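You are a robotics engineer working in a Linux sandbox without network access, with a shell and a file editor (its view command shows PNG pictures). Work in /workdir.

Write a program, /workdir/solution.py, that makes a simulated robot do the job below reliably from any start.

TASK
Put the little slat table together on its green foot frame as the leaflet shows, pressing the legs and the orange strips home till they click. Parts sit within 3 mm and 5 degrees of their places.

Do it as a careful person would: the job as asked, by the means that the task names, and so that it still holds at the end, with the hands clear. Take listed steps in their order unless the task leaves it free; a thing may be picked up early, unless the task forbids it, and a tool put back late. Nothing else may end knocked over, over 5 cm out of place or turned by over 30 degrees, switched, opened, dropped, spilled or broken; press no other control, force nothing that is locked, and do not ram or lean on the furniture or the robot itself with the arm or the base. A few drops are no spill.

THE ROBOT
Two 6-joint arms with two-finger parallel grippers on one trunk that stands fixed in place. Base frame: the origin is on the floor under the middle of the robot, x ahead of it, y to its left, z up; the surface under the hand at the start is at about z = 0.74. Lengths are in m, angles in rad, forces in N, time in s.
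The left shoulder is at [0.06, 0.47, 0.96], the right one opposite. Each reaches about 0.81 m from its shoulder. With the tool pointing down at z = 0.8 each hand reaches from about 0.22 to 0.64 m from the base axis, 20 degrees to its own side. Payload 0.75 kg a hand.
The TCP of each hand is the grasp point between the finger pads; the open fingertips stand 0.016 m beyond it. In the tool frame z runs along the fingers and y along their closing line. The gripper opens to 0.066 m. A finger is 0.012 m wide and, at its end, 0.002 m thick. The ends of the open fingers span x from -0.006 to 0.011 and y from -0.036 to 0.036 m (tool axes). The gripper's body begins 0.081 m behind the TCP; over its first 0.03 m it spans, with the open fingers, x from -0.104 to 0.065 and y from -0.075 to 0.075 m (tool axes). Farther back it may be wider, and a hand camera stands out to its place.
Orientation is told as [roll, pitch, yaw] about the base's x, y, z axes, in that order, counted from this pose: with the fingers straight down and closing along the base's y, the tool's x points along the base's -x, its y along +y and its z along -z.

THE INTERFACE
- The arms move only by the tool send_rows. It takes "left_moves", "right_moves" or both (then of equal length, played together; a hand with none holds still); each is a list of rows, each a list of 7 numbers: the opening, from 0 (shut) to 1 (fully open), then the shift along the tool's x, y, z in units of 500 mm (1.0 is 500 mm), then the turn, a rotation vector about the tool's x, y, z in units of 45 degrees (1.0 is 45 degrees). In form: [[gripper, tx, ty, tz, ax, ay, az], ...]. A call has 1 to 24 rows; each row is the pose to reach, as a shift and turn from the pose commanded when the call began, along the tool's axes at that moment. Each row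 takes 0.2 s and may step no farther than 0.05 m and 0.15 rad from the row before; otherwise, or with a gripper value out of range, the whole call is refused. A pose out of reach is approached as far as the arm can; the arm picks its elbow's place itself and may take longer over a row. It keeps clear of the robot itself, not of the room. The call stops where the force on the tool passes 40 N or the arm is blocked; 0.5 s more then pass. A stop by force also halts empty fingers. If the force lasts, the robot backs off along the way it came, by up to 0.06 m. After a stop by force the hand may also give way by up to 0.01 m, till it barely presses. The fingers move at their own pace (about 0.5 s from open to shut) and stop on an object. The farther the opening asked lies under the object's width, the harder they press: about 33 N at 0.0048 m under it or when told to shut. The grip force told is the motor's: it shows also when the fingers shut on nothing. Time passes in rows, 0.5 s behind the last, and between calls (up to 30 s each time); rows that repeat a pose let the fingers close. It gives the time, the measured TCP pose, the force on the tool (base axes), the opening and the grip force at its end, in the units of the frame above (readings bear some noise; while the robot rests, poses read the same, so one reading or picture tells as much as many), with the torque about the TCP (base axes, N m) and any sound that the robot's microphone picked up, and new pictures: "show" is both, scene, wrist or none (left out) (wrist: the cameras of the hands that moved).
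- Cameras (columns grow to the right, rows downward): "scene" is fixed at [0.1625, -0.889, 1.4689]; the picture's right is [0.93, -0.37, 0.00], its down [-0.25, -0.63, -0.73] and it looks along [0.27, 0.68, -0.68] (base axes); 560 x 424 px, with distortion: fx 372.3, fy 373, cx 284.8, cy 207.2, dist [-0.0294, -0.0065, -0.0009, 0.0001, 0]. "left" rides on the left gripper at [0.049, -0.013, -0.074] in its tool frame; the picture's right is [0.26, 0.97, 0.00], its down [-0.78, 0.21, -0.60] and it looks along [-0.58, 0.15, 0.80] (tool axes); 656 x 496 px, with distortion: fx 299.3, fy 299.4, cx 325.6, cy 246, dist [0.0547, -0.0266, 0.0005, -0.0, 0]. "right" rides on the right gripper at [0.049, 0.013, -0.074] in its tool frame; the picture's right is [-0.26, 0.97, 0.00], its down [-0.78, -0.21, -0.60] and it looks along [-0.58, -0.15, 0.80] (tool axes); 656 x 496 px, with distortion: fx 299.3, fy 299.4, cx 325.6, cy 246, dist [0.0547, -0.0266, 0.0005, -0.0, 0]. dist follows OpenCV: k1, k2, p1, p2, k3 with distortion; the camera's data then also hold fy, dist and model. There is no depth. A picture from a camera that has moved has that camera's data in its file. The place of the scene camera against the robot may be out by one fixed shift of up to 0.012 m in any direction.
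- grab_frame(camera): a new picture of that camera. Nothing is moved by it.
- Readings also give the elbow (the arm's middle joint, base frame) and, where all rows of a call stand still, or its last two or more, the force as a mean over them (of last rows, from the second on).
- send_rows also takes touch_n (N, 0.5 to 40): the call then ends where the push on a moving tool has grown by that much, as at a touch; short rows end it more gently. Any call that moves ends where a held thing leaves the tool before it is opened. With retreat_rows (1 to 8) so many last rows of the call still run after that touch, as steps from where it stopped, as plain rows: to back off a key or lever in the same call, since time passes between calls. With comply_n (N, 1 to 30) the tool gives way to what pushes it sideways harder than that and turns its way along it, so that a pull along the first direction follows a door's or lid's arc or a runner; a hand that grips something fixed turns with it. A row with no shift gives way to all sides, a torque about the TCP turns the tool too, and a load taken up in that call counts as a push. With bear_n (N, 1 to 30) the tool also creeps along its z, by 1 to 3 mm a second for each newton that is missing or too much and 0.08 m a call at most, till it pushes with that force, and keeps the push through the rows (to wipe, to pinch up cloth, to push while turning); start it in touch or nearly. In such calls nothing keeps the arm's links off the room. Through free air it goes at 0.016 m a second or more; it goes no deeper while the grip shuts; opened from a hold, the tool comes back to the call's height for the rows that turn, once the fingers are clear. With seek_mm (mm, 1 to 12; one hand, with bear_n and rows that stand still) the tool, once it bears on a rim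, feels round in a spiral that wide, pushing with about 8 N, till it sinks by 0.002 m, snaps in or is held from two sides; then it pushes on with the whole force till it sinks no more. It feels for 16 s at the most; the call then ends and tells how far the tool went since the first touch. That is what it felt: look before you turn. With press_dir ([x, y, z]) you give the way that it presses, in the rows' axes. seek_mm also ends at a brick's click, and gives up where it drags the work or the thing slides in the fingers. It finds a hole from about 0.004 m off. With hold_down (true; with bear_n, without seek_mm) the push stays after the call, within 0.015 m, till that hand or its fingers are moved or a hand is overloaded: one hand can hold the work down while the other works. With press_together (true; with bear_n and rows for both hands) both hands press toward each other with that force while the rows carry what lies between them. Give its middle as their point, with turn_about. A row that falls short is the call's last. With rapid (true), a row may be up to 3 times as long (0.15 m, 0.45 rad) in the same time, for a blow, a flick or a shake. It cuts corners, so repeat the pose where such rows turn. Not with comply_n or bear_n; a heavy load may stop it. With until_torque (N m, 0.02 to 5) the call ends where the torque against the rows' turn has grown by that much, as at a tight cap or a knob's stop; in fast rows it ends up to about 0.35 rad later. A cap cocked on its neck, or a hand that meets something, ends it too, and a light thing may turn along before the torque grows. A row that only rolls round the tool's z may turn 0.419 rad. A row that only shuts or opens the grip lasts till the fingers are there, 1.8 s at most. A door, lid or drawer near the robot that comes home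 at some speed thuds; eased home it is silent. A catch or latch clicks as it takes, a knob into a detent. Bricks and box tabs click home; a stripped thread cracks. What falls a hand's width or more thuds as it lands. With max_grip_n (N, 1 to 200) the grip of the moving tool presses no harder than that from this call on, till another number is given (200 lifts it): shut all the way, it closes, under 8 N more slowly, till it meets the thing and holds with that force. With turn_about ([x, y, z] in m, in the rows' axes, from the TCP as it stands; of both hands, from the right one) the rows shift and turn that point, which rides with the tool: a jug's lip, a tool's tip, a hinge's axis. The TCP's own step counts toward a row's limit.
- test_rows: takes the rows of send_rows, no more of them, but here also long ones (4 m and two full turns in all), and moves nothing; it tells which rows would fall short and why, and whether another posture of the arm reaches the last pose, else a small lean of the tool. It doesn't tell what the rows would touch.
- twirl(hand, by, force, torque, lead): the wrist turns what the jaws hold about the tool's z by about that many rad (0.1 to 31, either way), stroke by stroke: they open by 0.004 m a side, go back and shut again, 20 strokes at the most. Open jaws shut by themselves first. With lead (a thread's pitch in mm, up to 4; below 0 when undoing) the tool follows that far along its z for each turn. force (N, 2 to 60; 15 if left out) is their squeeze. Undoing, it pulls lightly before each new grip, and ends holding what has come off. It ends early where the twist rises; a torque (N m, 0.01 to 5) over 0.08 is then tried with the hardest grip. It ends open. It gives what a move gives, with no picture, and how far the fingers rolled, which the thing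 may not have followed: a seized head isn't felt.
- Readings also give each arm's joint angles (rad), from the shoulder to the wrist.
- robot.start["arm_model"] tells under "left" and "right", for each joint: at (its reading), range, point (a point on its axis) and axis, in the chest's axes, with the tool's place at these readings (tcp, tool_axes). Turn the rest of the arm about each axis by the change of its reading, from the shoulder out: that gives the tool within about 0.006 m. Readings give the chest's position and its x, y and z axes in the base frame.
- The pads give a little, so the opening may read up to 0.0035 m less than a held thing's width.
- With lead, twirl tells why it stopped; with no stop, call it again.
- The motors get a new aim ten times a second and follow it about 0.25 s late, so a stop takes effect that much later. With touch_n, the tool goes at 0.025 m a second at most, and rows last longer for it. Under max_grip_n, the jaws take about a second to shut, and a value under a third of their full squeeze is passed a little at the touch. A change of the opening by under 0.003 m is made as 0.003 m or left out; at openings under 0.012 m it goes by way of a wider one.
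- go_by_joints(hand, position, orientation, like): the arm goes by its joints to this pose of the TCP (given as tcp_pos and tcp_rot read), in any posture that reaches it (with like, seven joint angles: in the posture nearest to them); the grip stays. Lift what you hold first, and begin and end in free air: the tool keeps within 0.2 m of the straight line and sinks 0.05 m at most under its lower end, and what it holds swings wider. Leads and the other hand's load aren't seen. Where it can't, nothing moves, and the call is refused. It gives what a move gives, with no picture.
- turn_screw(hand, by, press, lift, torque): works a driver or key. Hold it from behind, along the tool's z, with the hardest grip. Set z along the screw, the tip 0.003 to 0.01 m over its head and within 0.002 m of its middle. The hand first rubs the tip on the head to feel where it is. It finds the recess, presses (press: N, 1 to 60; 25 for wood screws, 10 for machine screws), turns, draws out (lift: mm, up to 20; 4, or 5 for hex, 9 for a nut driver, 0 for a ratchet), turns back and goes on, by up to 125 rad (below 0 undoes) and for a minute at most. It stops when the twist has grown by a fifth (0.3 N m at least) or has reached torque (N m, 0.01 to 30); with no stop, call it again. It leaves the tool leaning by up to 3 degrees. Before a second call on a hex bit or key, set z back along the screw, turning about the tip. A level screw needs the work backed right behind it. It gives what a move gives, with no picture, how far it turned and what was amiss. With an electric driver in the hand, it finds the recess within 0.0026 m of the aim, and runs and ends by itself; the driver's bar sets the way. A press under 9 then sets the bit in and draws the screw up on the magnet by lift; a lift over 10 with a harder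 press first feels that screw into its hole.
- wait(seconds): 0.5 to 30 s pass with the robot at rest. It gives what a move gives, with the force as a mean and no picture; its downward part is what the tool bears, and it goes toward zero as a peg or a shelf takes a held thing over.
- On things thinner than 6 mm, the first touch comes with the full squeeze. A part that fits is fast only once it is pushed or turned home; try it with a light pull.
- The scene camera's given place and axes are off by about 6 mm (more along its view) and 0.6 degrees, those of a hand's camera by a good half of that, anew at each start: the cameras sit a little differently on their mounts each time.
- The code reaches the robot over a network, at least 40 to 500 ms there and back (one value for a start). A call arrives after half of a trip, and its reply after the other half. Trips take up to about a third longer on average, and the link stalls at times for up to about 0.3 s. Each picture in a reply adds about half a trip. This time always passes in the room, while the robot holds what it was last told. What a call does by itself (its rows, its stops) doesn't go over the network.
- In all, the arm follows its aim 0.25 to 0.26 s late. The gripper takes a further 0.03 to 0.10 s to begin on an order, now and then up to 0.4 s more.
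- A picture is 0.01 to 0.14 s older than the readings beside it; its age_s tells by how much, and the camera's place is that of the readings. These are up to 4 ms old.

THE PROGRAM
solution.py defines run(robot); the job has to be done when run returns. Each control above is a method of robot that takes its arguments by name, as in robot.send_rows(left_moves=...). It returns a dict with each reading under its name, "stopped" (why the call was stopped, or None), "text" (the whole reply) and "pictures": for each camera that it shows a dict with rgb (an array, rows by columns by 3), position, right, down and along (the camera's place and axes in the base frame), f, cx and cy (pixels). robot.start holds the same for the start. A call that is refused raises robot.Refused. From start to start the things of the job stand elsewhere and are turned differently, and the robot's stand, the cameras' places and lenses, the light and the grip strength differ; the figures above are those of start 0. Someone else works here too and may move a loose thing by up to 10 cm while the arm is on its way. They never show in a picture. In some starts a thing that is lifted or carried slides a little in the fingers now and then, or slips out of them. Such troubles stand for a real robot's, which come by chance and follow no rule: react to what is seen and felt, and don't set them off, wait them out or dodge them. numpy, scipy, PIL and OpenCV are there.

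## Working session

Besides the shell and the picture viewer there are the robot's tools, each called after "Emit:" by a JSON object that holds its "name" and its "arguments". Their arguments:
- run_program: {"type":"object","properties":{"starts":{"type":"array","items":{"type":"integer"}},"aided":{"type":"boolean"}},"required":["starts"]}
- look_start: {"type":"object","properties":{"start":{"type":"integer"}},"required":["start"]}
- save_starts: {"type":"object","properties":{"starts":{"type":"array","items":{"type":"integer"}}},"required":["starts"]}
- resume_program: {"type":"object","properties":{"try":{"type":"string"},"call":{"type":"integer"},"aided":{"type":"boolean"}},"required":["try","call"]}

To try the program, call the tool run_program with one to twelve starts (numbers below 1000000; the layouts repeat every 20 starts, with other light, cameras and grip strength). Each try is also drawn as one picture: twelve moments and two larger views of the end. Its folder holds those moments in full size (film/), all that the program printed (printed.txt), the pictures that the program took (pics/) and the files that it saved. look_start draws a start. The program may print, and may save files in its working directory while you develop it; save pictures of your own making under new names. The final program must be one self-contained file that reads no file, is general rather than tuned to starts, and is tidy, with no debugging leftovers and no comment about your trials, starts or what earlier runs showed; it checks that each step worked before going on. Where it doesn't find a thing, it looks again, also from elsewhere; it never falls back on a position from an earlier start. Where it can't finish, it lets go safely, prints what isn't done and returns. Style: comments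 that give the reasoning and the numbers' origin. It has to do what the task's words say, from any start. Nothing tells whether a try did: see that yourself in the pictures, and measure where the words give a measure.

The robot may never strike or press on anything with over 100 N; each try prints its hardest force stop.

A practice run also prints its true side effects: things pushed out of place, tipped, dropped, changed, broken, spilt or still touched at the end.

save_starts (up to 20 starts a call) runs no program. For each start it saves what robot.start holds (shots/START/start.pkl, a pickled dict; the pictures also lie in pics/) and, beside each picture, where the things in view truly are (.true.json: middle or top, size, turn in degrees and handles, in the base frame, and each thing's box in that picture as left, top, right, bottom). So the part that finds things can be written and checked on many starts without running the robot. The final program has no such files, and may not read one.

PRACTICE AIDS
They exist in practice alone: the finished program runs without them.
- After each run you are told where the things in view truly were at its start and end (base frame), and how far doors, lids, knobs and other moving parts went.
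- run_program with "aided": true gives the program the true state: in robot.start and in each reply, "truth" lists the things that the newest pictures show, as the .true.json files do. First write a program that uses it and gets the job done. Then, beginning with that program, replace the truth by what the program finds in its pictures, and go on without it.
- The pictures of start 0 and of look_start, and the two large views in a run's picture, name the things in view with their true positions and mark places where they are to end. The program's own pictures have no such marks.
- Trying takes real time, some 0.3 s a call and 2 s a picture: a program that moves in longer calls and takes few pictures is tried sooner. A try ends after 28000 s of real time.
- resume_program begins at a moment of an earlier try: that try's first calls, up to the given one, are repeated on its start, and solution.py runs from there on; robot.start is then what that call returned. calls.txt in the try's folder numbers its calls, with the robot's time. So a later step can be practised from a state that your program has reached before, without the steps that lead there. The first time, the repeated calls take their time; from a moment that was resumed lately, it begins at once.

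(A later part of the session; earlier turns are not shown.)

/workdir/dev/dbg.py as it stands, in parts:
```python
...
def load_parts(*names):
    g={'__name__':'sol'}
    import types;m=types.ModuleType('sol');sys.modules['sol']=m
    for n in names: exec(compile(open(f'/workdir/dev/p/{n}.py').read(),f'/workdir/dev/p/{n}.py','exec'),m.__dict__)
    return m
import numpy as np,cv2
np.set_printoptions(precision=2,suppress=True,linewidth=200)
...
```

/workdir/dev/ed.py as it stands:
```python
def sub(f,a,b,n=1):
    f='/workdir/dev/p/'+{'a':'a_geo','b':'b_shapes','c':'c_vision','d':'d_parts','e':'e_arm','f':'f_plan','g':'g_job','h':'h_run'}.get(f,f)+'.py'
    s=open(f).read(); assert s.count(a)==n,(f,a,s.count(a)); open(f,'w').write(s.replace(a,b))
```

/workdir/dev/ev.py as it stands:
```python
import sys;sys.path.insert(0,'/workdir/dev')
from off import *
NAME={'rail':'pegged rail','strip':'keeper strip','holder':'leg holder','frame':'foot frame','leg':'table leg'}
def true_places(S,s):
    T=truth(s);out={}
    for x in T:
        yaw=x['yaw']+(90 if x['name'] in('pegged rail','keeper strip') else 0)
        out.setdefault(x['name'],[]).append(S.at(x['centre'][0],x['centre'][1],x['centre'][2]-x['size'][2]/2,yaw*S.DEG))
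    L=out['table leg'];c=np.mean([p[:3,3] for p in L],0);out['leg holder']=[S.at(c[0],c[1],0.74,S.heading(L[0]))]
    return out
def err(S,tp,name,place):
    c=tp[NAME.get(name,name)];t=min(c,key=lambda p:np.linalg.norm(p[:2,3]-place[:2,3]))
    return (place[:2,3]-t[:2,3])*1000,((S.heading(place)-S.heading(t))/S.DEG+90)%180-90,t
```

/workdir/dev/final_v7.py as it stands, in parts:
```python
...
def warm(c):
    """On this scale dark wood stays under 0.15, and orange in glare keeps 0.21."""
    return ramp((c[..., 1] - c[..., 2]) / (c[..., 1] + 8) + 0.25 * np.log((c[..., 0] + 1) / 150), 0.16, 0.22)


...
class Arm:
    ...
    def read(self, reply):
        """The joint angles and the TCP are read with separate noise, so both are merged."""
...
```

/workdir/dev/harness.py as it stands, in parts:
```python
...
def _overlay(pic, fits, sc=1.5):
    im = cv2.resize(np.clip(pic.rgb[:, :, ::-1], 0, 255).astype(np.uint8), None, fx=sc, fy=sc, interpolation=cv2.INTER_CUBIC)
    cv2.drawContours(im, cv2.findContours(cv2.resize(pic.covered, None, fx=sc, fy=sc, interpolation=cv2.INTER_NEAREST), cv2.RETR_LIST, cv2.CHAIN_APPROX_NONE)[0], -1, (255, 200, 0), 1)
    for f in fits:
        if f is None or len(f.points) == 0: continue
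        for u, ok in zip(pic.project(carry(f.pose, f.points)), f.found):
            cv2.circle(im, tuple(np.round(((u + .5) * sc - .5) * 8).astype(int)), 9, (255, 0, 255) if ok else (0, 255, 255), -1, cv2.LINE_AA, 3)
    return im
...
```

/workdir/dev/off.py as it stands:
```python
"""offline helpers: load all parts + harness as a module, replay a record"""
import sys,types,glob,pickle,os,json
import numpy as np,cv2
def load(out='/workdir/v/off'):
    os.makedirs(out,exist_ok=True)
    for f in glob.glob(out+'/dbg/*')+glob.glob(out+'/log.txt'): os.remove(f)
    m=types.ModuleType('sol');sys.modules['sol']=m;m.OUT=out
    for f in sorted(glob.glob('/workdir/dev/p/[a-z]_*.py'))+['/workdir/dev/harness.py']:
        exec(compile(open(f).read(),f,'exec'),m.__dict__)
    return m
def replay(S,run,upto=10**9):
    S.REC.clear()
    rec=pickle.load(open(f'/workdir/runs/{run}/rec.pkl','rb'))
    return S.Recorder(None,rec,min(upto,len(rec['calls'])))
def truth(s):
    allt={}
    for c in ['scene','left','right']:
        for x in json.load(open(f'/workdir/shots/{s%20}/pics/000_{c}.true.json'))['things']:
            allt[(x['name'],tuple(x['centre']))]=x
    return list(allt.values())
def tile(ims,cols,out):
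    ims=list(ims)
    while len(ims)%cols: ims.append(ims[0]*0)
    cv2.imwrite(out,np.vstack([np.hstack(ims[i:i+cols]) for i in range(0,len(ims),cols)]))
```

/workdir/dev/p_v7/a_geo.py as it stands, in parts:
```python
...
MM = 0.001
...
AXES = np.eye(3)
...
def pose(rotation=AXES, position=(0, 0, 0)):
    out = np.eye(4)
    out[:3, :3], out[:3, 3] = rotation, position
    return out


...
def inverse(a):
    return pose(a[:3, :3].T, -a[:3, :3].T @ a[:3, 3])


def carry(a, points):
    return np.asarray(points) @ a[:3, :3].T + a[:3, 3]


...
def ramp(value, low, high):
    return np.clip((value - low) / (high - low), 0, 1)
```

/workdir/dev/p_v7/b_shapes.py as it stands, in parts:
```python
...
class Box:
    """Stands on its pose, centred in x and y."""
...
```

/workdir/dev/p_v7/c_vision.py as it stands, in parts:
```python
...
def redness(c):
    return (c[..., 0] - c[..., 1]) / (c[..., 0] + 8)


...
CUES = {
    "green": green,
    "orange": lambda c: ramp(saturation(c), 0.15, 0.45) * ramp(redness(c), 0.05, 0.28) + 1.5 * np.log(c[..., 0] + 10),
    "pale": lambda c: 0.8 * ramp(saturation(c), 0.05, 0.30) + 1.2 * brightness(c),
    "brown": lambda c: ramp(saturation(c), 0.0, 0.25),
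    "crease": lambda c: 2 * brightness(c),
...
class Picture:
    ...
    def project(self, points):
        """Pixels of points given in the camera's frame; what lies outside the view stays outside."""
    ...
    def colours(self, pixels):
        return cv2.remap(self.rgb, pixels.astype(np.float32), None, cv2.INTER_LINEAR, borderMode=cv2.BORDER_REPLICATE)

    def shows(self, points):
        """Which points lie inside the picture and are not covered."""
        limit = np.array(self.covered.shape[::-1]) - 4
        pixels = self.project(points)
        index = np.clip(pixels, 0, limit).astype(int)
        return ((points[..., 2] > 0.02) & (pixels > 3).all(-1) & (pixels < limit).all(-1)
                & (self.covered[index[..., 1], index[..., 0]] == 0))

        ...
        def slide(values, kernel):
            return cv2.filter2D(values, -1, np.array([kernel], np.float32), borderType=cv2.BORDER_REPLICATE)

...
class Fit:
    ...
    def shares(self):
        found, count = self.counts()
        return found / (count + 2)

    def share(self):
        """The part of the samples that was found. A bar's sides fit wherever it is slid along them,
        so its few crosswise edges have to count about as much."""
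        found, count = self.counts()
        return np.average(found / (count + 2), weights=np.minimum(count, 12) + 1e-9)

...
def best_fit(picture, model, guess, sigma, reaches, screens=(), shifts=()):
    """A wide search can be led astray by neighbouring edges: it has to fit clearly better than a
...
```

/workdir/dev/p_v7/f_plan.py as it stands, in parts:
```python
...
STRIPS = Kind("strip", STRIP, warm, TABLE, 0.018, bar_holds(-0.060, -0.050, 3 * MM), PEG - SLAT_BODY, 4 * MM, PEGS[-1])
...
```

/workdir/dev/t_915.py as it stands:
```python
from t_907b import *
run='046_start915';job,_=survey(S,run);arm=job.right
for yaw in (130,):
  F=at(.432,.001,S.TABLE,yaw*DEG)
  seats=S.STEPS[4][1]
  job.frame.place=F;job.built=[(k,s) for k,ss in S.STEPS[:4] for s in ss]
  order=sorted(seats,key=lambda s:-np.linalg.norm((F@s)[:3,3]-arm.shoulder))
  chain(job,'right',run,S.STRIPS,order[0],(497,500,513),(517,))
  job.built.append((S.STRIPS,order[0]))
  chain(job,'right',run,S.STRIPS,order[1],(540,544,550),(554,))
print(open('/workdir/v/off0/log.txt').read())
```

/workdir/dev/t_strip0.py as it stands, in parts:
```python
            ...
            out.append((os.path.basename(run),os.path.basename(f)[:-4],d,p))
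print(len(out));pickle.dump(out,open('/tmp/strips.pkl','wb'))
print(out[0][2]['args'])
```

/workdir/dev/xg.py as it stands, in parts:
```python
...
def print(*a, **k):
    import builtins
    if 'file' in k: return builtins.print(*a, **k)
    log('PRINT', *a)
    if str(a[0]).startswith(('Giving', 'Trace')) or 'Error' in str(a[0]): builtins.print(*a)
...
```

View /workdir/v/m.png

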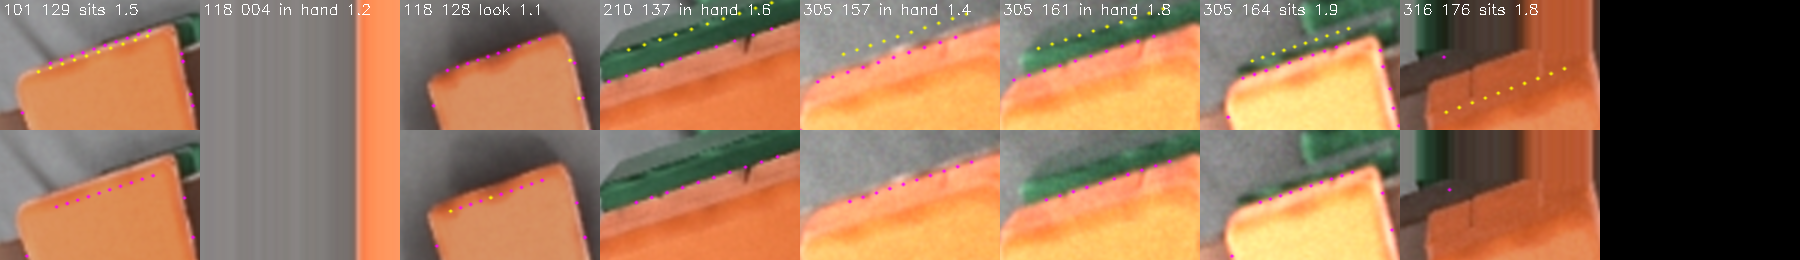

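```bash
cd /workdir/dev; cat ed.py; cat > /tmp/e.py <<'E'
import sys;sys.path.insert(0,'/workdir/dev')
from ed import sub
sub('b','''                    yield points - 0.3 * self.rounding * out, AXES[along], out * [1, 1, -1], "crease", 3 * MM
''','''                    cue = "warm" if self.cue == "orange" else "crease"
                    yield points - 0.3 * self.rounding * out, AXES[along], out * [1, 1, -1], cue, 3 * MM
''')
sub('c','''        for cue in set(cues) - {"metal"}:
            inside = CUES[cue.split()[-1]](profile[cues == cue])
            rightness[cues == cue] = slide(inside, [0.5] * 4 + [0] * 3 + [-0.5] * 4)
''','''        for cue in set(cues) - {"metal"}:
            inside = CUES[cue.split()[-1]](profile[cues == cue])
            # A strip's side may be darker or lighter than its top. Unlike the outline 2 mm farther out,
            # the crease between them has a warm colour on its outer side too.
            kernel = [0] * 7 + [0.25] * 4 if cue == "warm" else [0.5] * 4 + [0] * 3 + [-0.5] * 4
            rightness[cues == cue] = slide(inside, kernel)
''')
sub('c','''    "green": green,
''','''    "green": green,
    "warm": warm,
''')
E
python /tmp/e.py
cat > t_crease.py <<'E'
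import sys,re;sys.path.insert(0,'/workdir/dev')
from ev import *
S=load('/workdir/v/off1');np.set_printoptions(precision=2,suppress=True,formatter=None)
D=pickle.load(open('/tmp/strips.pkl','rb'))
mk=lambda m:[getattr(S,n)(**k) for n,k in m]
REACH={'sits':(3,8,24),'look':(8,24),'in hand':(3,10,32)}
edges0=S.Box.edges
def old(self,eye):
    return ((*e[:3],'crease' if e[3]=='warm' else e[3],e[4]) for e in edges0(self,eye))
def fit(d,p,gain=1):
    pic=S.Picture({**p,'rgb':np.clip(p['rgb']*gain,0,255)});pic.covered=np.unpackbits(d['covered'])[:pic.covered.size].reshape(pic.covered.shape)
    m,guess,sigma,reach,screens=d['args'][0];m=mk(m)
    f=S.best_fit(pic,m,guess,sigma,REACH[d['what'][0]],mk(screens))
    return f,f.pose@m[0].place,pic
res={};big=[];gain=float(sys.argv[1])
for run,n,d,p in D:
    S.Box.edges=old;f0,p0,pic=fit(d,p,gain)
    S.Box.edges=edges0;f1,p1,_=fit(d,p,gain)
    dd=(S.carry(S.inverse(p0)@p1,S.STRIPS.holes)-S.STRIPS.holes)*1000
    res.setdefault(d['what'][0],[]).append([f0.share(),f1.share(),dd[0,0],np.abs(dd[:,1]).max(),np.abs(dd[:,2]).max(),f1.shares()[:2].min()])
    if abs(dd[0,0])>.6:
        end=pic.project(S.carry(p1,[np.sign(S.inverse(p1)[0,3])*.102,0,.006])).round().astype(int)
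        crop=lambda f:cv2.getRectSubPix(S._overlay(pic,[f],3),(200,130),tuple(map(float,end*3)))
        im=np.vstack([crop(f0),crop(f1)]);cv2.putText(im,f'{run[-3:]} {n} {d["what"][0]} {dd[0,0]:.1f}',(2,14),0,.5,(255,255,255),1);big.append(im)
for k,v in res.items():
    v=np.array(v);print(k.ljust(8),len(v),'share',np.percentile(v[:,0],[0,5,50]),np.percentile(v[:,1],[0,5,50]),'dx',np.percentile(v[:,2],[0,5,25,50,75,95,100]),'dy',np.percentile(v[:,3],[50,90,100]),'dz',np.percentile(v[:,4],[50,90,100]),'min',np.percentile(v[:,5],[0,5]))
print(len(big));tile(big[:36],9,sys.argv[2])
E
python t_crease.py 1 /workdir/v/m.png & python t_crease.py 1.35 /workdir/v/m2.png > /tmp/o2; wait; cat /tmp/o2; python t_915.py | tail -16
```

```text
def sub(f,a,b,n=1):
    f='/workdir/dev/p/'+{'a':'a_geo','b':'b_shapes','c':'c_vision','d':'d_parts','e':'e_arm','f':'f_plan','g':'g_job','h':'h_run'}.get(f,f)+'.py'
    s=open(f).read(); assert s.count(a)==n,(f,a,s.count(a)); open(f,'w').write(s.replace(a,b))
look     176 share [0.   0.75 0.92] [0.   0.64 0.78] dx [-0.15 -0.06 -0.01  0.01  0.06  0.61  1.39] dy [0.07 0.23 0.59] dz [0.36 0.97 2.06] min [0.   0.62]
in hand  204 share [0.41 0.62 0.85] [0.45 0.68 0.84] dx [-0.58 -0.11 -0.01  0.    0.03  0.61  1.8 ] dy [0.05 0.23 1.49] dz [0.22 1.1  1.78] min [0.25 0.59]
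sits     53 share [0.7  0.75 0.93] [0.65 0.73 0.88] dx [-1.06 -0.39 -0.    0.    0.19  0.87  1.96] dy [0.02 0.11 0.83] dz [0.17 3.79 8.53] min [0.53 0.61]
27
look     176 share [0.   0.71 0.89] [0.   0.64 0.78] dx [-0.9  -0.12 -0.01  0.    0.07  0.71  1.64] dy [0.1  0.27 1.  ] dz [0.38 1.17 1.98] min [0.   0.62]
in hand  204 share [0.36 0.55 0.79] [0.42 0.64 0.82] dx [-0.86 -0.23 -0.01  0.    0.05  0.63  1.88] dy [0.06 0.54 1.97] dz [0.26 1.46 9.22] min [0.   0.55]
sits     53 share [0.62 0.74 0.9 ] [0.71 0.76 0.88] dx [-1.22 -0.09 -0.    0.    0.14  0.7   1.82] dy [0.03 0.1  0.27] dz [0.19 4.42 5.67] min [0.57 0.63]
38
#1 -- 540 
#1 in hand strip 150 [74.7 86.9 62.5  0. ] [ 0.   0.2 -0.1 -0.4 -0.7 -1.7] [009]
#1 table 351 [59. 60. 58.  0.] [ 0.3  0.3  0.9  2.1  2.  -0.9] [010]
#1    holes [-2.  22.3 12.9 -2.  23.6 10.3] frame [ 440.7   -0.6  740.9   -1.2    3.5 2269.6] 
#1 -- 544 
#1 in hand strip 149 [75.1 87.6 62.5  0. ] [-1.2  0.   0.1 -4.4 -1.7  0.9] [011]
#1 table 182 [57.5 47.1 68.   0. ] [ 0.2 -0.   0.3 -0.3 -0.4  0.8] [012]
#1    holes [-1.3 -0.3  3.5 -1.3 -0.4  4.4] frame [ 440.6   -0.4  741.2   -0.9    2.9 2270.5] 
#1 -- 550 
#1 in hand strip 148 [74.2 85.8 62.5  0. ] [-0.6  0.   0.1 -3.4  1.  -0.1] [013]
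#1 table 184 [57.3 48.6 66.   0. ] [0.  0.2 0.1 1.1 0.3 0.6] [014]
#1    holes [-0.7 -0.1 -0.2 -0.7  0.5  0.6] frame [ 440.4   -0.5  741.3   -0.6    4.3 2271.1] 
#1 table 304 [72.4 66.5 78.3  0. ] [-0.1 -0.2  0.1 -3.2 -2.9  1.6] [015]
#1 sits strip 180 [74.7 86.8 62.5  0. ] [-0.5  0.5  5.5 -0.5 -1.7  2.1] [016]
#1 -- 554 True frame [ 440.5   -0.5  741.4    0.9   -0.8 2272.7] 
```

View /workdir/v/m.png

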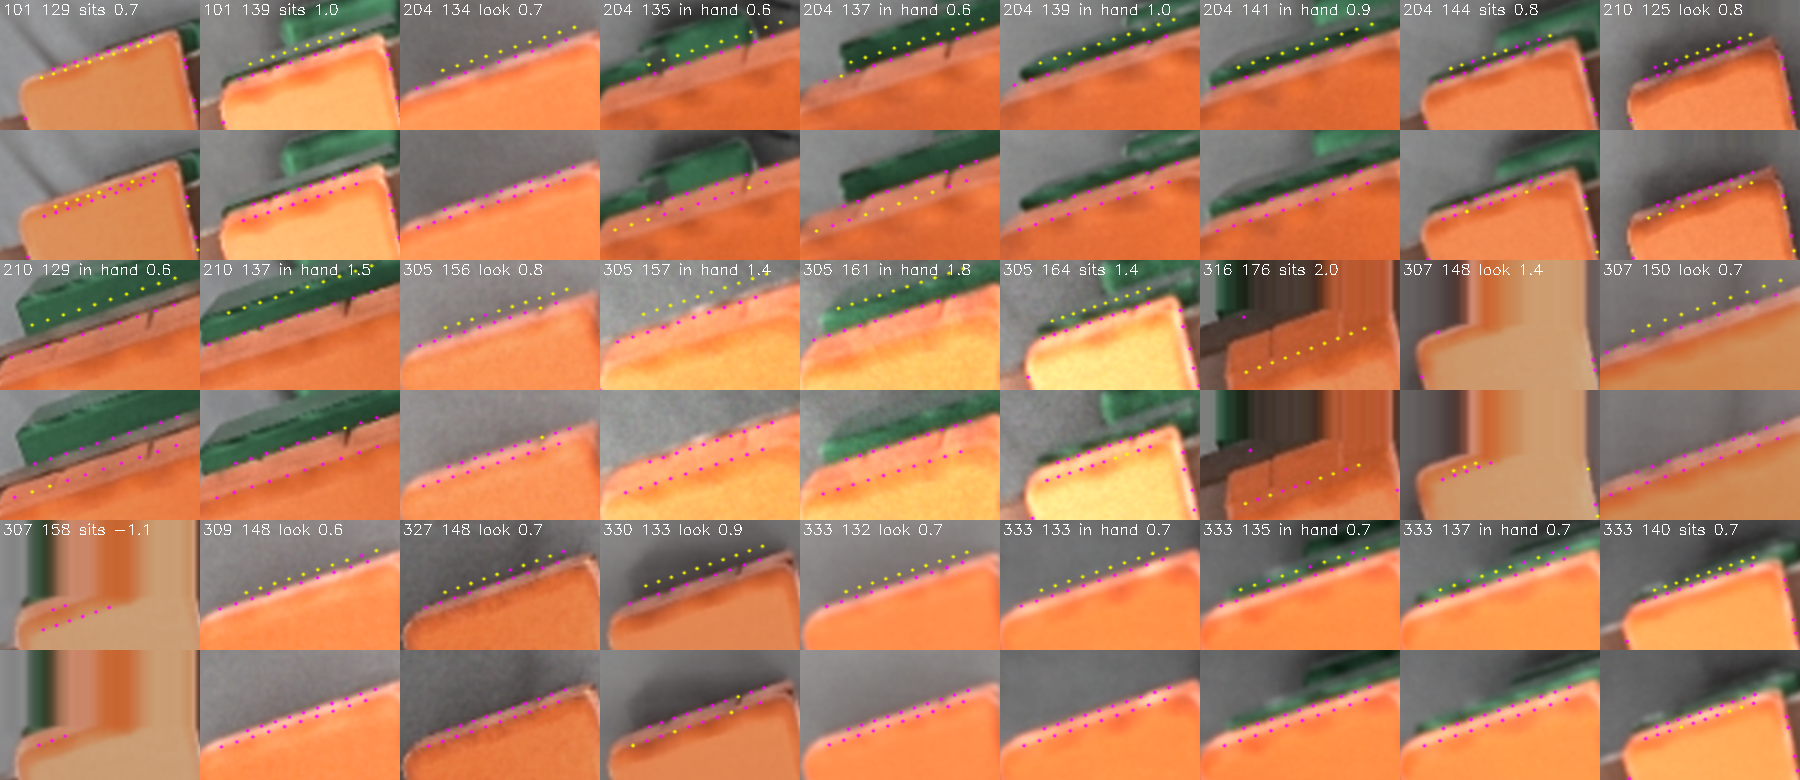

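```bash
cd /workdir; python - <<'E'
import cv2,numpy as np
ims=[cv2.resize(cv2.imread(f'v/off0/dbg/{n:03d}.jpg')[0:200,300:600],None,fx=2,fy=2,interpolation=cv2.INTER_CUBIC) for n in (5,8,9,11,13,16)]
cv2.imwrite('v/m.png',np.vstack([np.hstack(ims[:3]),np.hstack(ims[3:])]))
E
```

```text
(no output)
```

View /workdir/v/m.png

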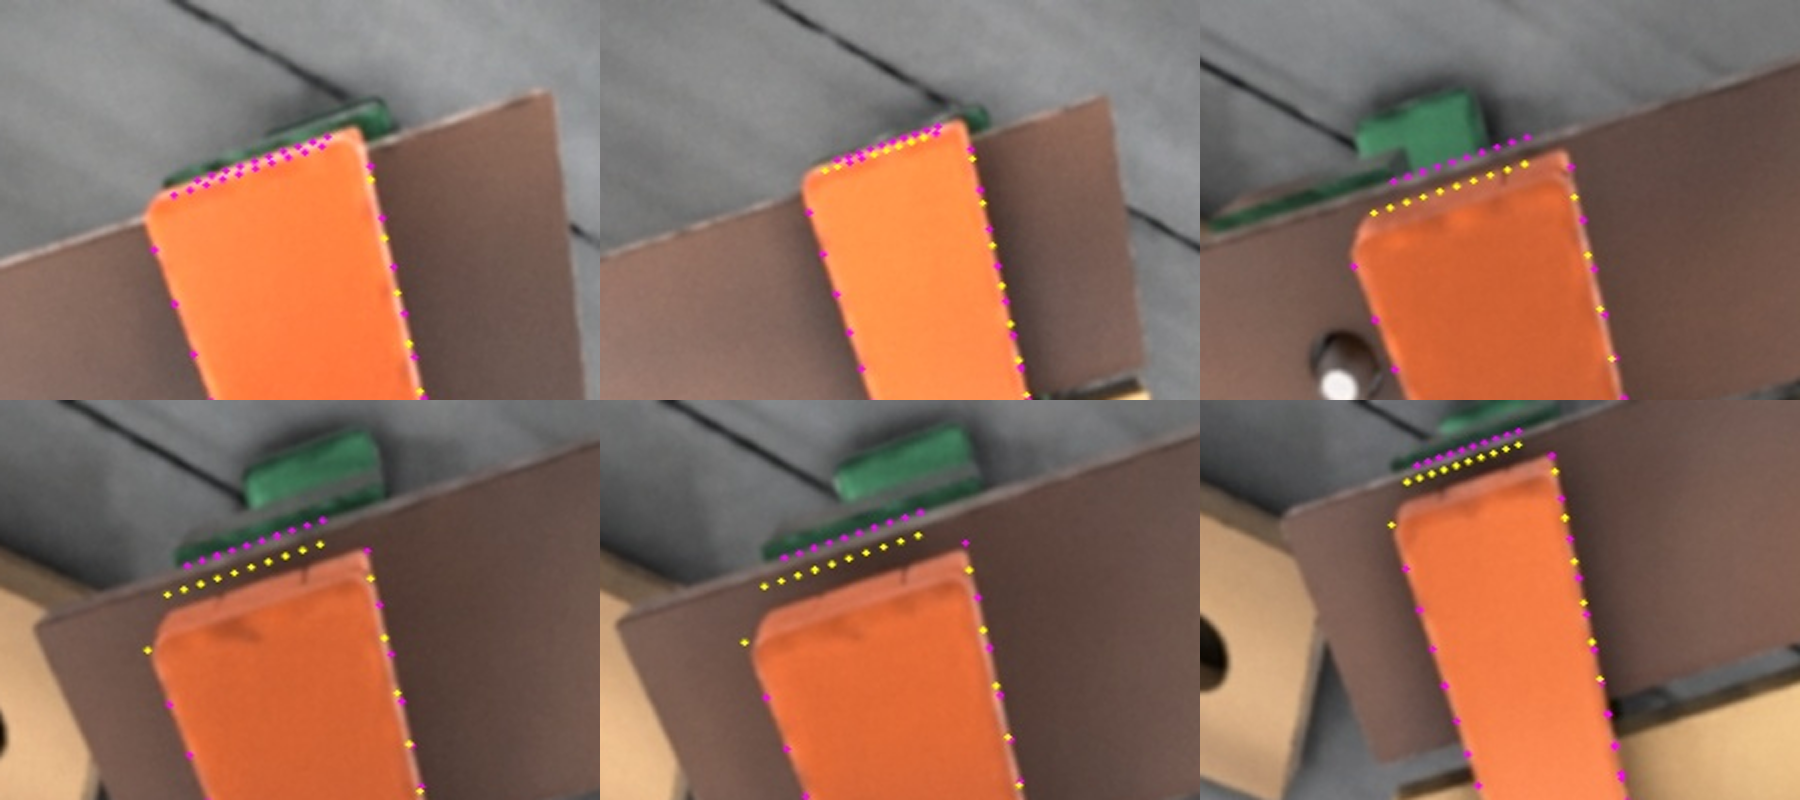

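```bash
cd /workdir/dev; cat > /tmp/e.py <<'E'
import sys;sys.path.insert(0,'/workdir/dev')
from ed import sub
sub('b','''                    cue = "warm" if self.cue == "orange" else "crease"
                    yield points - 0.3 * self.rounding * out, AXES[along], out * [1, 1, -1], cue, 3 * MM
''','''                    cue = self.cue + " crease"
                    yield points - 0.3 * self.rounding * out, AXES[along], out * [1, 1, -1], cue, 3 * MM
''')
sub('c','''            # A strip's side may be darker or lighter than its top. Unlike the outline 2 mm farther out,
            # the crease between them has a warm colour on its outer side too.
            kernel = [0] * 7 + [0.25] * 4 if cue == "warm" else [0.5] * 4 + [0] * 3 + [-0.5] * 4
            rightness[cues == cue] = slide(inside, kernel)
''','''            rightness[cues == cue] = slide(inside, [0.5] * 4 + [0] * 3 + [-0.5] * 4)
            # At a strip's end, three edges lie within 3 mm: its crease has orange on both sides (either
            # may be the lighter), its outline on the inner side, and the edge of a dark slat on neither.
            if cue == "orange crease":
                rightness[cues == cue] = slide(warm(profile[cues == cue]), [0] * 7 + [1 / 4] * 4)
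            elif "orange" in cue:
                rightness[cues == cue] *= np.minimum(slide(warm(profile[cues == cue]), [1 / 3] * 6 + [0] * 5), 1)
''')
sub('c','''    "warm": warm,
''','')
E
python /tmp/e.py
python - <<'E'
s=open('t_crease.py').read()
s=s.replace('''def old(self,eye):
    return ((*e[:3],'crease' if e[3]=='warm' else e[3],e[4]) for e in edges0(self,eye))''','''import types
O=types.ModuleType('o');exec(open('/workdir/dev/final_v7.py').read(),O.__dict__) if sys.modules.setdefault('o',O) else 0
new_steps=S.Picture.steps
''').replace('S.Box.edges=old;','S.Picture.steps=O.Picture.steps;').replace('S.Box.edges=edges0;','S.Picture.steps=new_steps;')
open('t_crease.py','w').write(s)
E
python t_crease.py 1 /workdir/v/m.png & python t_crease.py 1.35 /workdir/v/m2.png > /tmp/o2; wait; cat /tmp/o2; python t_915.py | tail -16
```

```text
look     176 share [0.   0.75 0.92] [0.   0.64 0.78] dx [-6.13 -0.1  -0.01  0.01  0.07  0.75  2.42] dy [0.08 0.25 0.59] dz [0.38 0.98 2.06] min [0.   0.62]
in hand  204 share [0.41 0.62 0.85] [0.45 0.68 0.84] dx [-0.83 -0.11 -0.01  0.    0.04  0.75  1.79] dy [0.05 0.24 1.91] dz [ 0.23  1.13 13.63] min [0.25 0.6 ]
sits     53 share [0.7  0.75 0.93] [0.47 0.73 0.88] dx [-1.09 -0.2  -0.    0.    0.19  0.87  3.07] dy [0.02 0.1  0.16] dz [0.16 3.23 4.53] min [0.2  0.61]
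41
look     176 share [0.   0.71 0.89] [0.   0.64 0.78] dx [-5.82 -0.13 -0.02  0.    0.06  0.84  1.64] dy [0.1  0.28 1.  ] dz [0.39 1.17 1.97] min [0.   0.62]
in hand  204 share [0.36 0.55 0.79] [0.41 0.64 0.82] dx [-0.86 -0.26 -0.01  0.    0.05  0.66  1.9 ] dy [0.06 0.58 1.97] dz [0.27 1.54 9.22] min [0.   0.55]
sits     53 share [0.62 0.74 0.9 ] [0.74 0.77 0.88] dx [-1.22 -0.09 -0.    0.    0.14  0.7   2.62] dy [0.03 0.1  0.13] dz [0.19 4.42 5.67] min [0.62 0.67]
47
#1 -- 540 
#1 in hand strip 149 [89.9 86.  93.8  0. ] [ 0.   0.1 -0.1  2.5 -0.3 -2. ] [009]
#1 table 363 [62.5 63.5 61.4  0. ] [ 0.2  0.1  0.8  1.2  2.4 -2.7] [010]
#1    holes [-0.4 22.2 12.7 -0.4 23.8  9.8] frame [ 440.9   -0.5  740.8   -2.1    2.6 2267.8] 
#1 -- 544 
#1 in hand strip 150 [90.3 86.9 93.8  0. ] [-0.   0.   0.   0.2  0.3  0.6] [011]
#1 table 191 [56.8 45.5 68.   0. ] [ 0.3  0.1  0.4  0.3 -0.2  2. ] [012]
#1    holes [ 1.4 -0.4  3.2  1.4 -0.5  3.5] frame [ 440.6   -0.4  741.2   -1.6    2.8 2269.8] 
#1 -- 550 
#1 in hand strip 150 [88.7 83.6 93.8  0. ] [ 0.  -0.  -0.1 -0.2  1.3  0. ] [013]
#1 table 189 [56.4 46.9 66.   0. ] [0.  0.3 0.1 1.4 0.2 1.1] [014]
#1    holes [ 2.6 -0.1 -0.7  2.6  0.5 -0.5] frame [ 440.4   -0.5  741.3   -1.1    4.5 2270.9] 
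#1 table 303 [73.  66.5 79.4  0. ] [-0.  -0.1  0.1 -3.1 -3.1  1.8] [015]
#1 sits strip 180 [90.3 86.8 93.8  0. ] [ 2.3  0.5  5.6  2.2 -1.8  0.7] [016]
#1 -- 554 True frame [ 440.5   -0.5  741.4    0.8   -0.7 2272.7] 
```

View /workdir/v/m2.png

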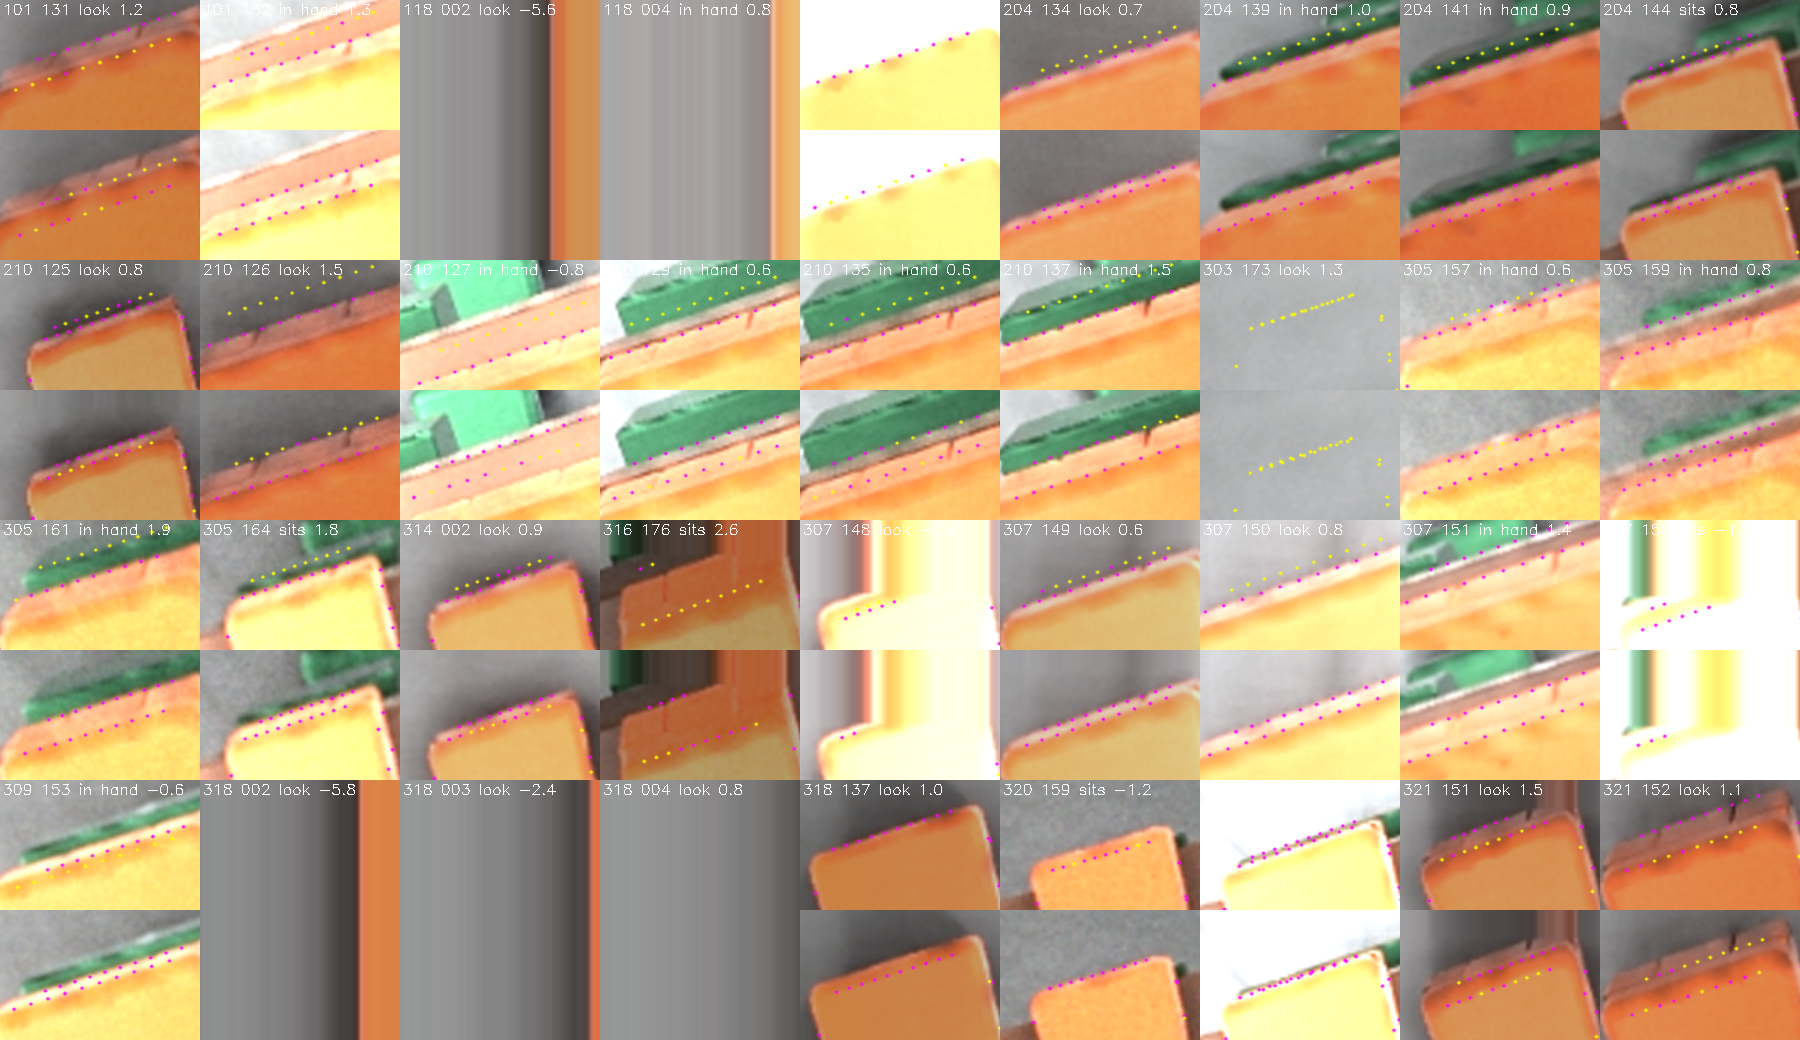

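```bash
cd /workdir/dev; cat > t_face.py <<'E'
import sys,re;sys.path.insert(0,'/workdir/dev')
from ev import *
S=load('/workdir/v/off1');np.set_printoptions(precision=2,suppress=True,formatter=None)
D=pickle.load(open('/tmp/strips.pkl','rb'))
mk=lambda m:[getattr(S,n)(**k) for n,k in m]
face=[];dark=[]
for run,n,d,p in D:
  for gain in (1,1.3):
    pic=S.Picture({**p,'rgb':np.clip(p['rgb']*gain,0,255)})
    m=mk(d['args'][0][0]);P=d['poses'][0]@m[0].place;eye=S.inverse(P)[:3,3];s=np.sign(eye[0])
    a,b=(pic.project(S.carry(P,[s*.102,0,z])) for z in (0,.012))
    if abs(eye[0])>.105 and np.linalg.norm(a-b)>4:
        pts=S.carry(P,[(s*.102,y,.007) for y in (-.005,-.002,.002,.005)])
        if pic.shows(pts).all():
            c=np.median(pic.colours(pic.project(pts)[None])[0],0);face.append([*c,S.warm(c),S.redness(c),gain,d['what'][0]=='look'])
    if d['what'][0]=='sits':
        for y in (-.016,.016):
            pts=S.carry(P,[(s*x,y,0) for x in (.085,.09,.095)])
            if pic.shows(pts).all():
                c=np.median(pic.colours(pic.project(pts)[None])[0],0);dark.append([*c,S.warm(c),S.redness(c),gain,0])
face=np.array(face);dark=np.array(dark)
for nm,v in (('face',face),('dark',dark)):
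    print(nm,len(v),'warm',np.percentile(v[:,3],[0,2,10,50,90,98,100]),'red',np.percentile(v[:,4],[0,2,10,50,90,98,100]))
print(face[face[:,3]<.6][::2])
print(dark[np.argsort(-dark[:,4])[:10]])
E
python t_face.py
```

```text
face 196 warm [0. 0. 0. 1. 1. 1. 1.] red [-0.68 -0.51  0.02  0.36  0.46  0.52  0.52]
dark 212 warm [0. 0. 0. 0. 1. 1. 1.] red [0.2  0.2  0.22 0.25 0.27 0.29 0.29]
[[163.63 107.32  91.87   0.     0.33   1.     1.  ]
 [158.71 101.11  87.77   0.     0.35   1.     1.  ]
 [ 86.38  85.1   67.43   0.     0.01   1.     0.  ]
 [122.8  103.09  96.68   0.     0.15   1.     1.  ]
 [ 68.63  90.48  62.63   0.    -0.29   1.     0.  ]
 [ 53.47  63.66  42.27   0.    -0.17   1.     0.  ]
 [ 42.6   66.71  44.58   0.    -0.48   1.     0.  ]
 [ 46.67  64.84  43.21   0.    -0.33   1.     0.  ]
 [ 76.17  73.57  56.36   0.     0.03   1.     0.  ]
 [ 93.9   88.52  87.97   0.     0.05   1.     1.  ]
 [139.41 101.75  85.19   0.     0.26   1.     0.  ]
 [200.34 187.54 166.84   0.32   0.06   1.3    0.  ]
 [115.49  90.46  75.78   0.     0.2    1.     0.  ]
 [112.08 101.49  89.13   0.     0.09   1.     0.  ]
 [ 50.14  86.97  63.28   0.    -0.63   1.     0.  ]
 [173.02 151.02 142.62   0.     0.12   1.     0.  ]
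 [ 64.96 111.67  78.53   0.    -0.64   1.     0.  ]
 [ 89.28 105.54  78.16   0.    -0.17   1.     0.  ]
 [104.25  83.8   78.81   0.     0.18   1.     1.  ]
 [113.74 100.03  96.51   0.     0.11   1.     1.  ]
 [148.16 117.23 107.91   0.     0.2    1.     1.  ]
 [142.67  91.32  80.23   0.     0.34   1.     1.  ]
 [149.09  93.65  79.26   0.     0.35   1.     1.  ]
 [146.9   84.4   68.16   0.2    0.4    1.     1.  ]
 [ 90.73  74.36  71.87   0.     0.17   1.     1.  ]
 [178.13 115.03  96.69   0.56   0.34   1.     1.  ]
 [179.79 122.53 107.4    0.04   0.3    1.3    1.  ]
 [148.92 116.69 108.91   0.     0.21   1.3    1.  ]
 [149.92 121.28 114.27   0.     0.18   1.3    1.  ]
 [183.86 149.47 140.69   0.     0.18   1.3    0.  ]]
[[159.96 110.46  91.5    0.29   0.29   1.     0.  ]
 [151.34 105.    87.22   0.02   0.29   1.     0.  ]
 [173.   120.63 100.27   0.59   0.29   1.3    0.  ]
 [181.22 126.64 104.88   0.84   0.29   1.3    0.  ]
 [159.32 111.37  91.84   0.34   0.29   1.     0.  ]
 [159.54 111.58  93.89   0.08   0.29   1.     0.  ]
 [165.6  116.09  96.16   0.45   0.29   1.     0.  ]
 [128.61  89.81  74.02   0.     0.28   1.     0.  ]
 [139.37  97.65  80.5    0.     0.28   1.     0.  ]
 [201.04 141.96 119.55   1.     0.28   1.3    0.  ]]
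```

```bash
cd /workdir/dev; cat > /tmp/e.py <<'E'
import sys;sys.path.insert(0,'/workdir/dev')
from ed import sub
sub('c','''            # At a strip's end, three edges lie within 3 mm: its crease has orange on both sides (either
            # may be the lighter), its outline on the inner side, and the edge of a dark slat on neither.
            if cue == "orange crease":
                rightness[cues == cue] = slide(warm(profile[cues == cue]), [0] * 7 + [1 / 4] * 4)
            elif "orange" in cue:
                rightness[cues == cue] *= np.minimum(slide(warm(profile[cues == cue]), [1 / 3] * 6 + [0] * 5), 1)
''','''            # At a strip's end, three edges lie within 3 mm: its crease has orange on both sides (either
            # may be the lighter), its outline on the inner side, and the edge of a dark slat on neither.
            if cue == "orange crease":
                rightness[cues == cue] = slide(self.orange(profile[cues == cue]), [0] * 7 + [1 / 4] * 4)
            elif "orange" in cue:
                rightness[cues == cue] *= slide(self.orange(profile[cues == cue]), [1 / 3] * 6 + [0] * 5).clip(0, 1)
''')
sub('c','''    def steps(self, pixels''','''    def orange(self, c):
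        """Dark wood's redness stays under 0.29 and that of orange over 0.3, till its red starts to burn out."""
        return np.maximum(ramp(redness(c), 0.27, 0.33), warm(c) * (c[..., 0] > 0.85 * self.white[0]))

    def steps(self, pixels''')
E
python /tmp/e.py
python t_crease.py 1 /workdir/v/m.png & python t_crease.py 1.35 /workdir/v/m2.png > /tmp/o2; wait; cat /tmp/o2; python t_915.py | tail -16
```

```text
look     176 share [0.   0.75 0.92] [0.   0.67 0.8 ] dx [-6.18 -0.09 -0.01  0.01  0.06  0.66  1.6 ] dy [0.07 0.25 0.59] dz [0.35 0.98 2.04] min [0.   0.62]
in hand  204 share [0.41 0.62 0.85] [0.31 0.64 0.81] dx [-0.82 -0.12 -0.02  0.    0.04  0.85  1.82] dy [0.06 0.26 1.47] dz [ 0.28  1.21 13.55] min [0.18 0.57]
sits     53 share [0.7  0.75 0.93] [0.45 0.69 0.84] dx [-1.08 -0.39 -0.    0.01  0.23  1.44  3.03] dy [0.03 0.12 0.86] dz [0.54 4.19 8.77] min [0.27 0.61]
37
look     176 share [0.   0.71 0.89] [0.   0.67 0.8 ] dx [-5.86 -0.13 -0.02  0.    0.05  0.74  1.64] dy [0.1  0.28 1.  ] dz [0.37 1.17 1.98] min [0.   0.62]
in hand  204 share [0.36 0.55 0.79] [0.41 0.63 0.8 ] dx [-0.86 -0.23 -0.01  0.    0.05  0.87  1.9 ] dy [0.13 0.57 1.57] dz [0.34 1.72 9.22] min [0.   0.56]
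sits     53 share [0.62 0.74 0.9 ] [0.71 0.75 0.87] dx [-1.04 -0.09 -0.    0.    0.22  0.91  2.6 ] dy [0.04 0.11 0.99] dz [0.3  4.72 9.65] min [0.59 0.63]
46
#1 -- 540 
#1 in hand strip 149 [85.3 76.9 93.8  0. ] [-0.   0.1  0.2  4.4  0.9 -1.9] [009]
#1 table 363 [62.5 63.5 61.4  0. ] [ 0.2  0.1  0.8  1.2  2.4 -2.7] [010]
#1    holes [-0.3 22.2 12.5 -0.4 23.8  9.8] frame [ 440.9   -0.5  740.8   -2.1    2.6 2267.8] 
#1 -- 544 
#1 in hand strip 149 [84.5 75.2 93.8  0. ] [-0.   0.  -0.1  2.8 -0.1  0.6] [011]
#1 table 191 [56.8 45.5 68.   0. ] [ 0.3  0.1  0.4  0.3 -0.2  2. ] [012]
#1    holes [ 1.5 -0.5  2.9  1.5 -0.5  3.4] frame [ 440.6   -0.4  741.2   -1.6    2.8 2269.8] 
#1 -- 550 
#1 in hand strip 150 [85.4 77.  93.8  0. ] [ 0.  -0.  -0.2  2.7  0.5  0.1] [013]
#1 table 189 [56.4 46.9 66.   0. ] [0.  0.3 0.1 1.4 0.2 1.1] [014]
#1    holes [ 2.6 -0.1 -1.1  2.6  0.5 -0.5] frame [ 440.4   -0.5  741.3   -1.1    4.5 2270.9] 
#1 table 303 [73.  66.5 79.4  0. ] [-0.  -0.1  0.1 -3.1 -3.1  1.8] [015]
#1 sits strip 180 [93.3 92.8 93.8  0. ] [ 2.3  0.5  5.8  2.2 -1.8  0.7] [016]
#1 -- 554 True frame [ 440.5   -0.5  741.4    0.8   -0.7 2272.7] 
```

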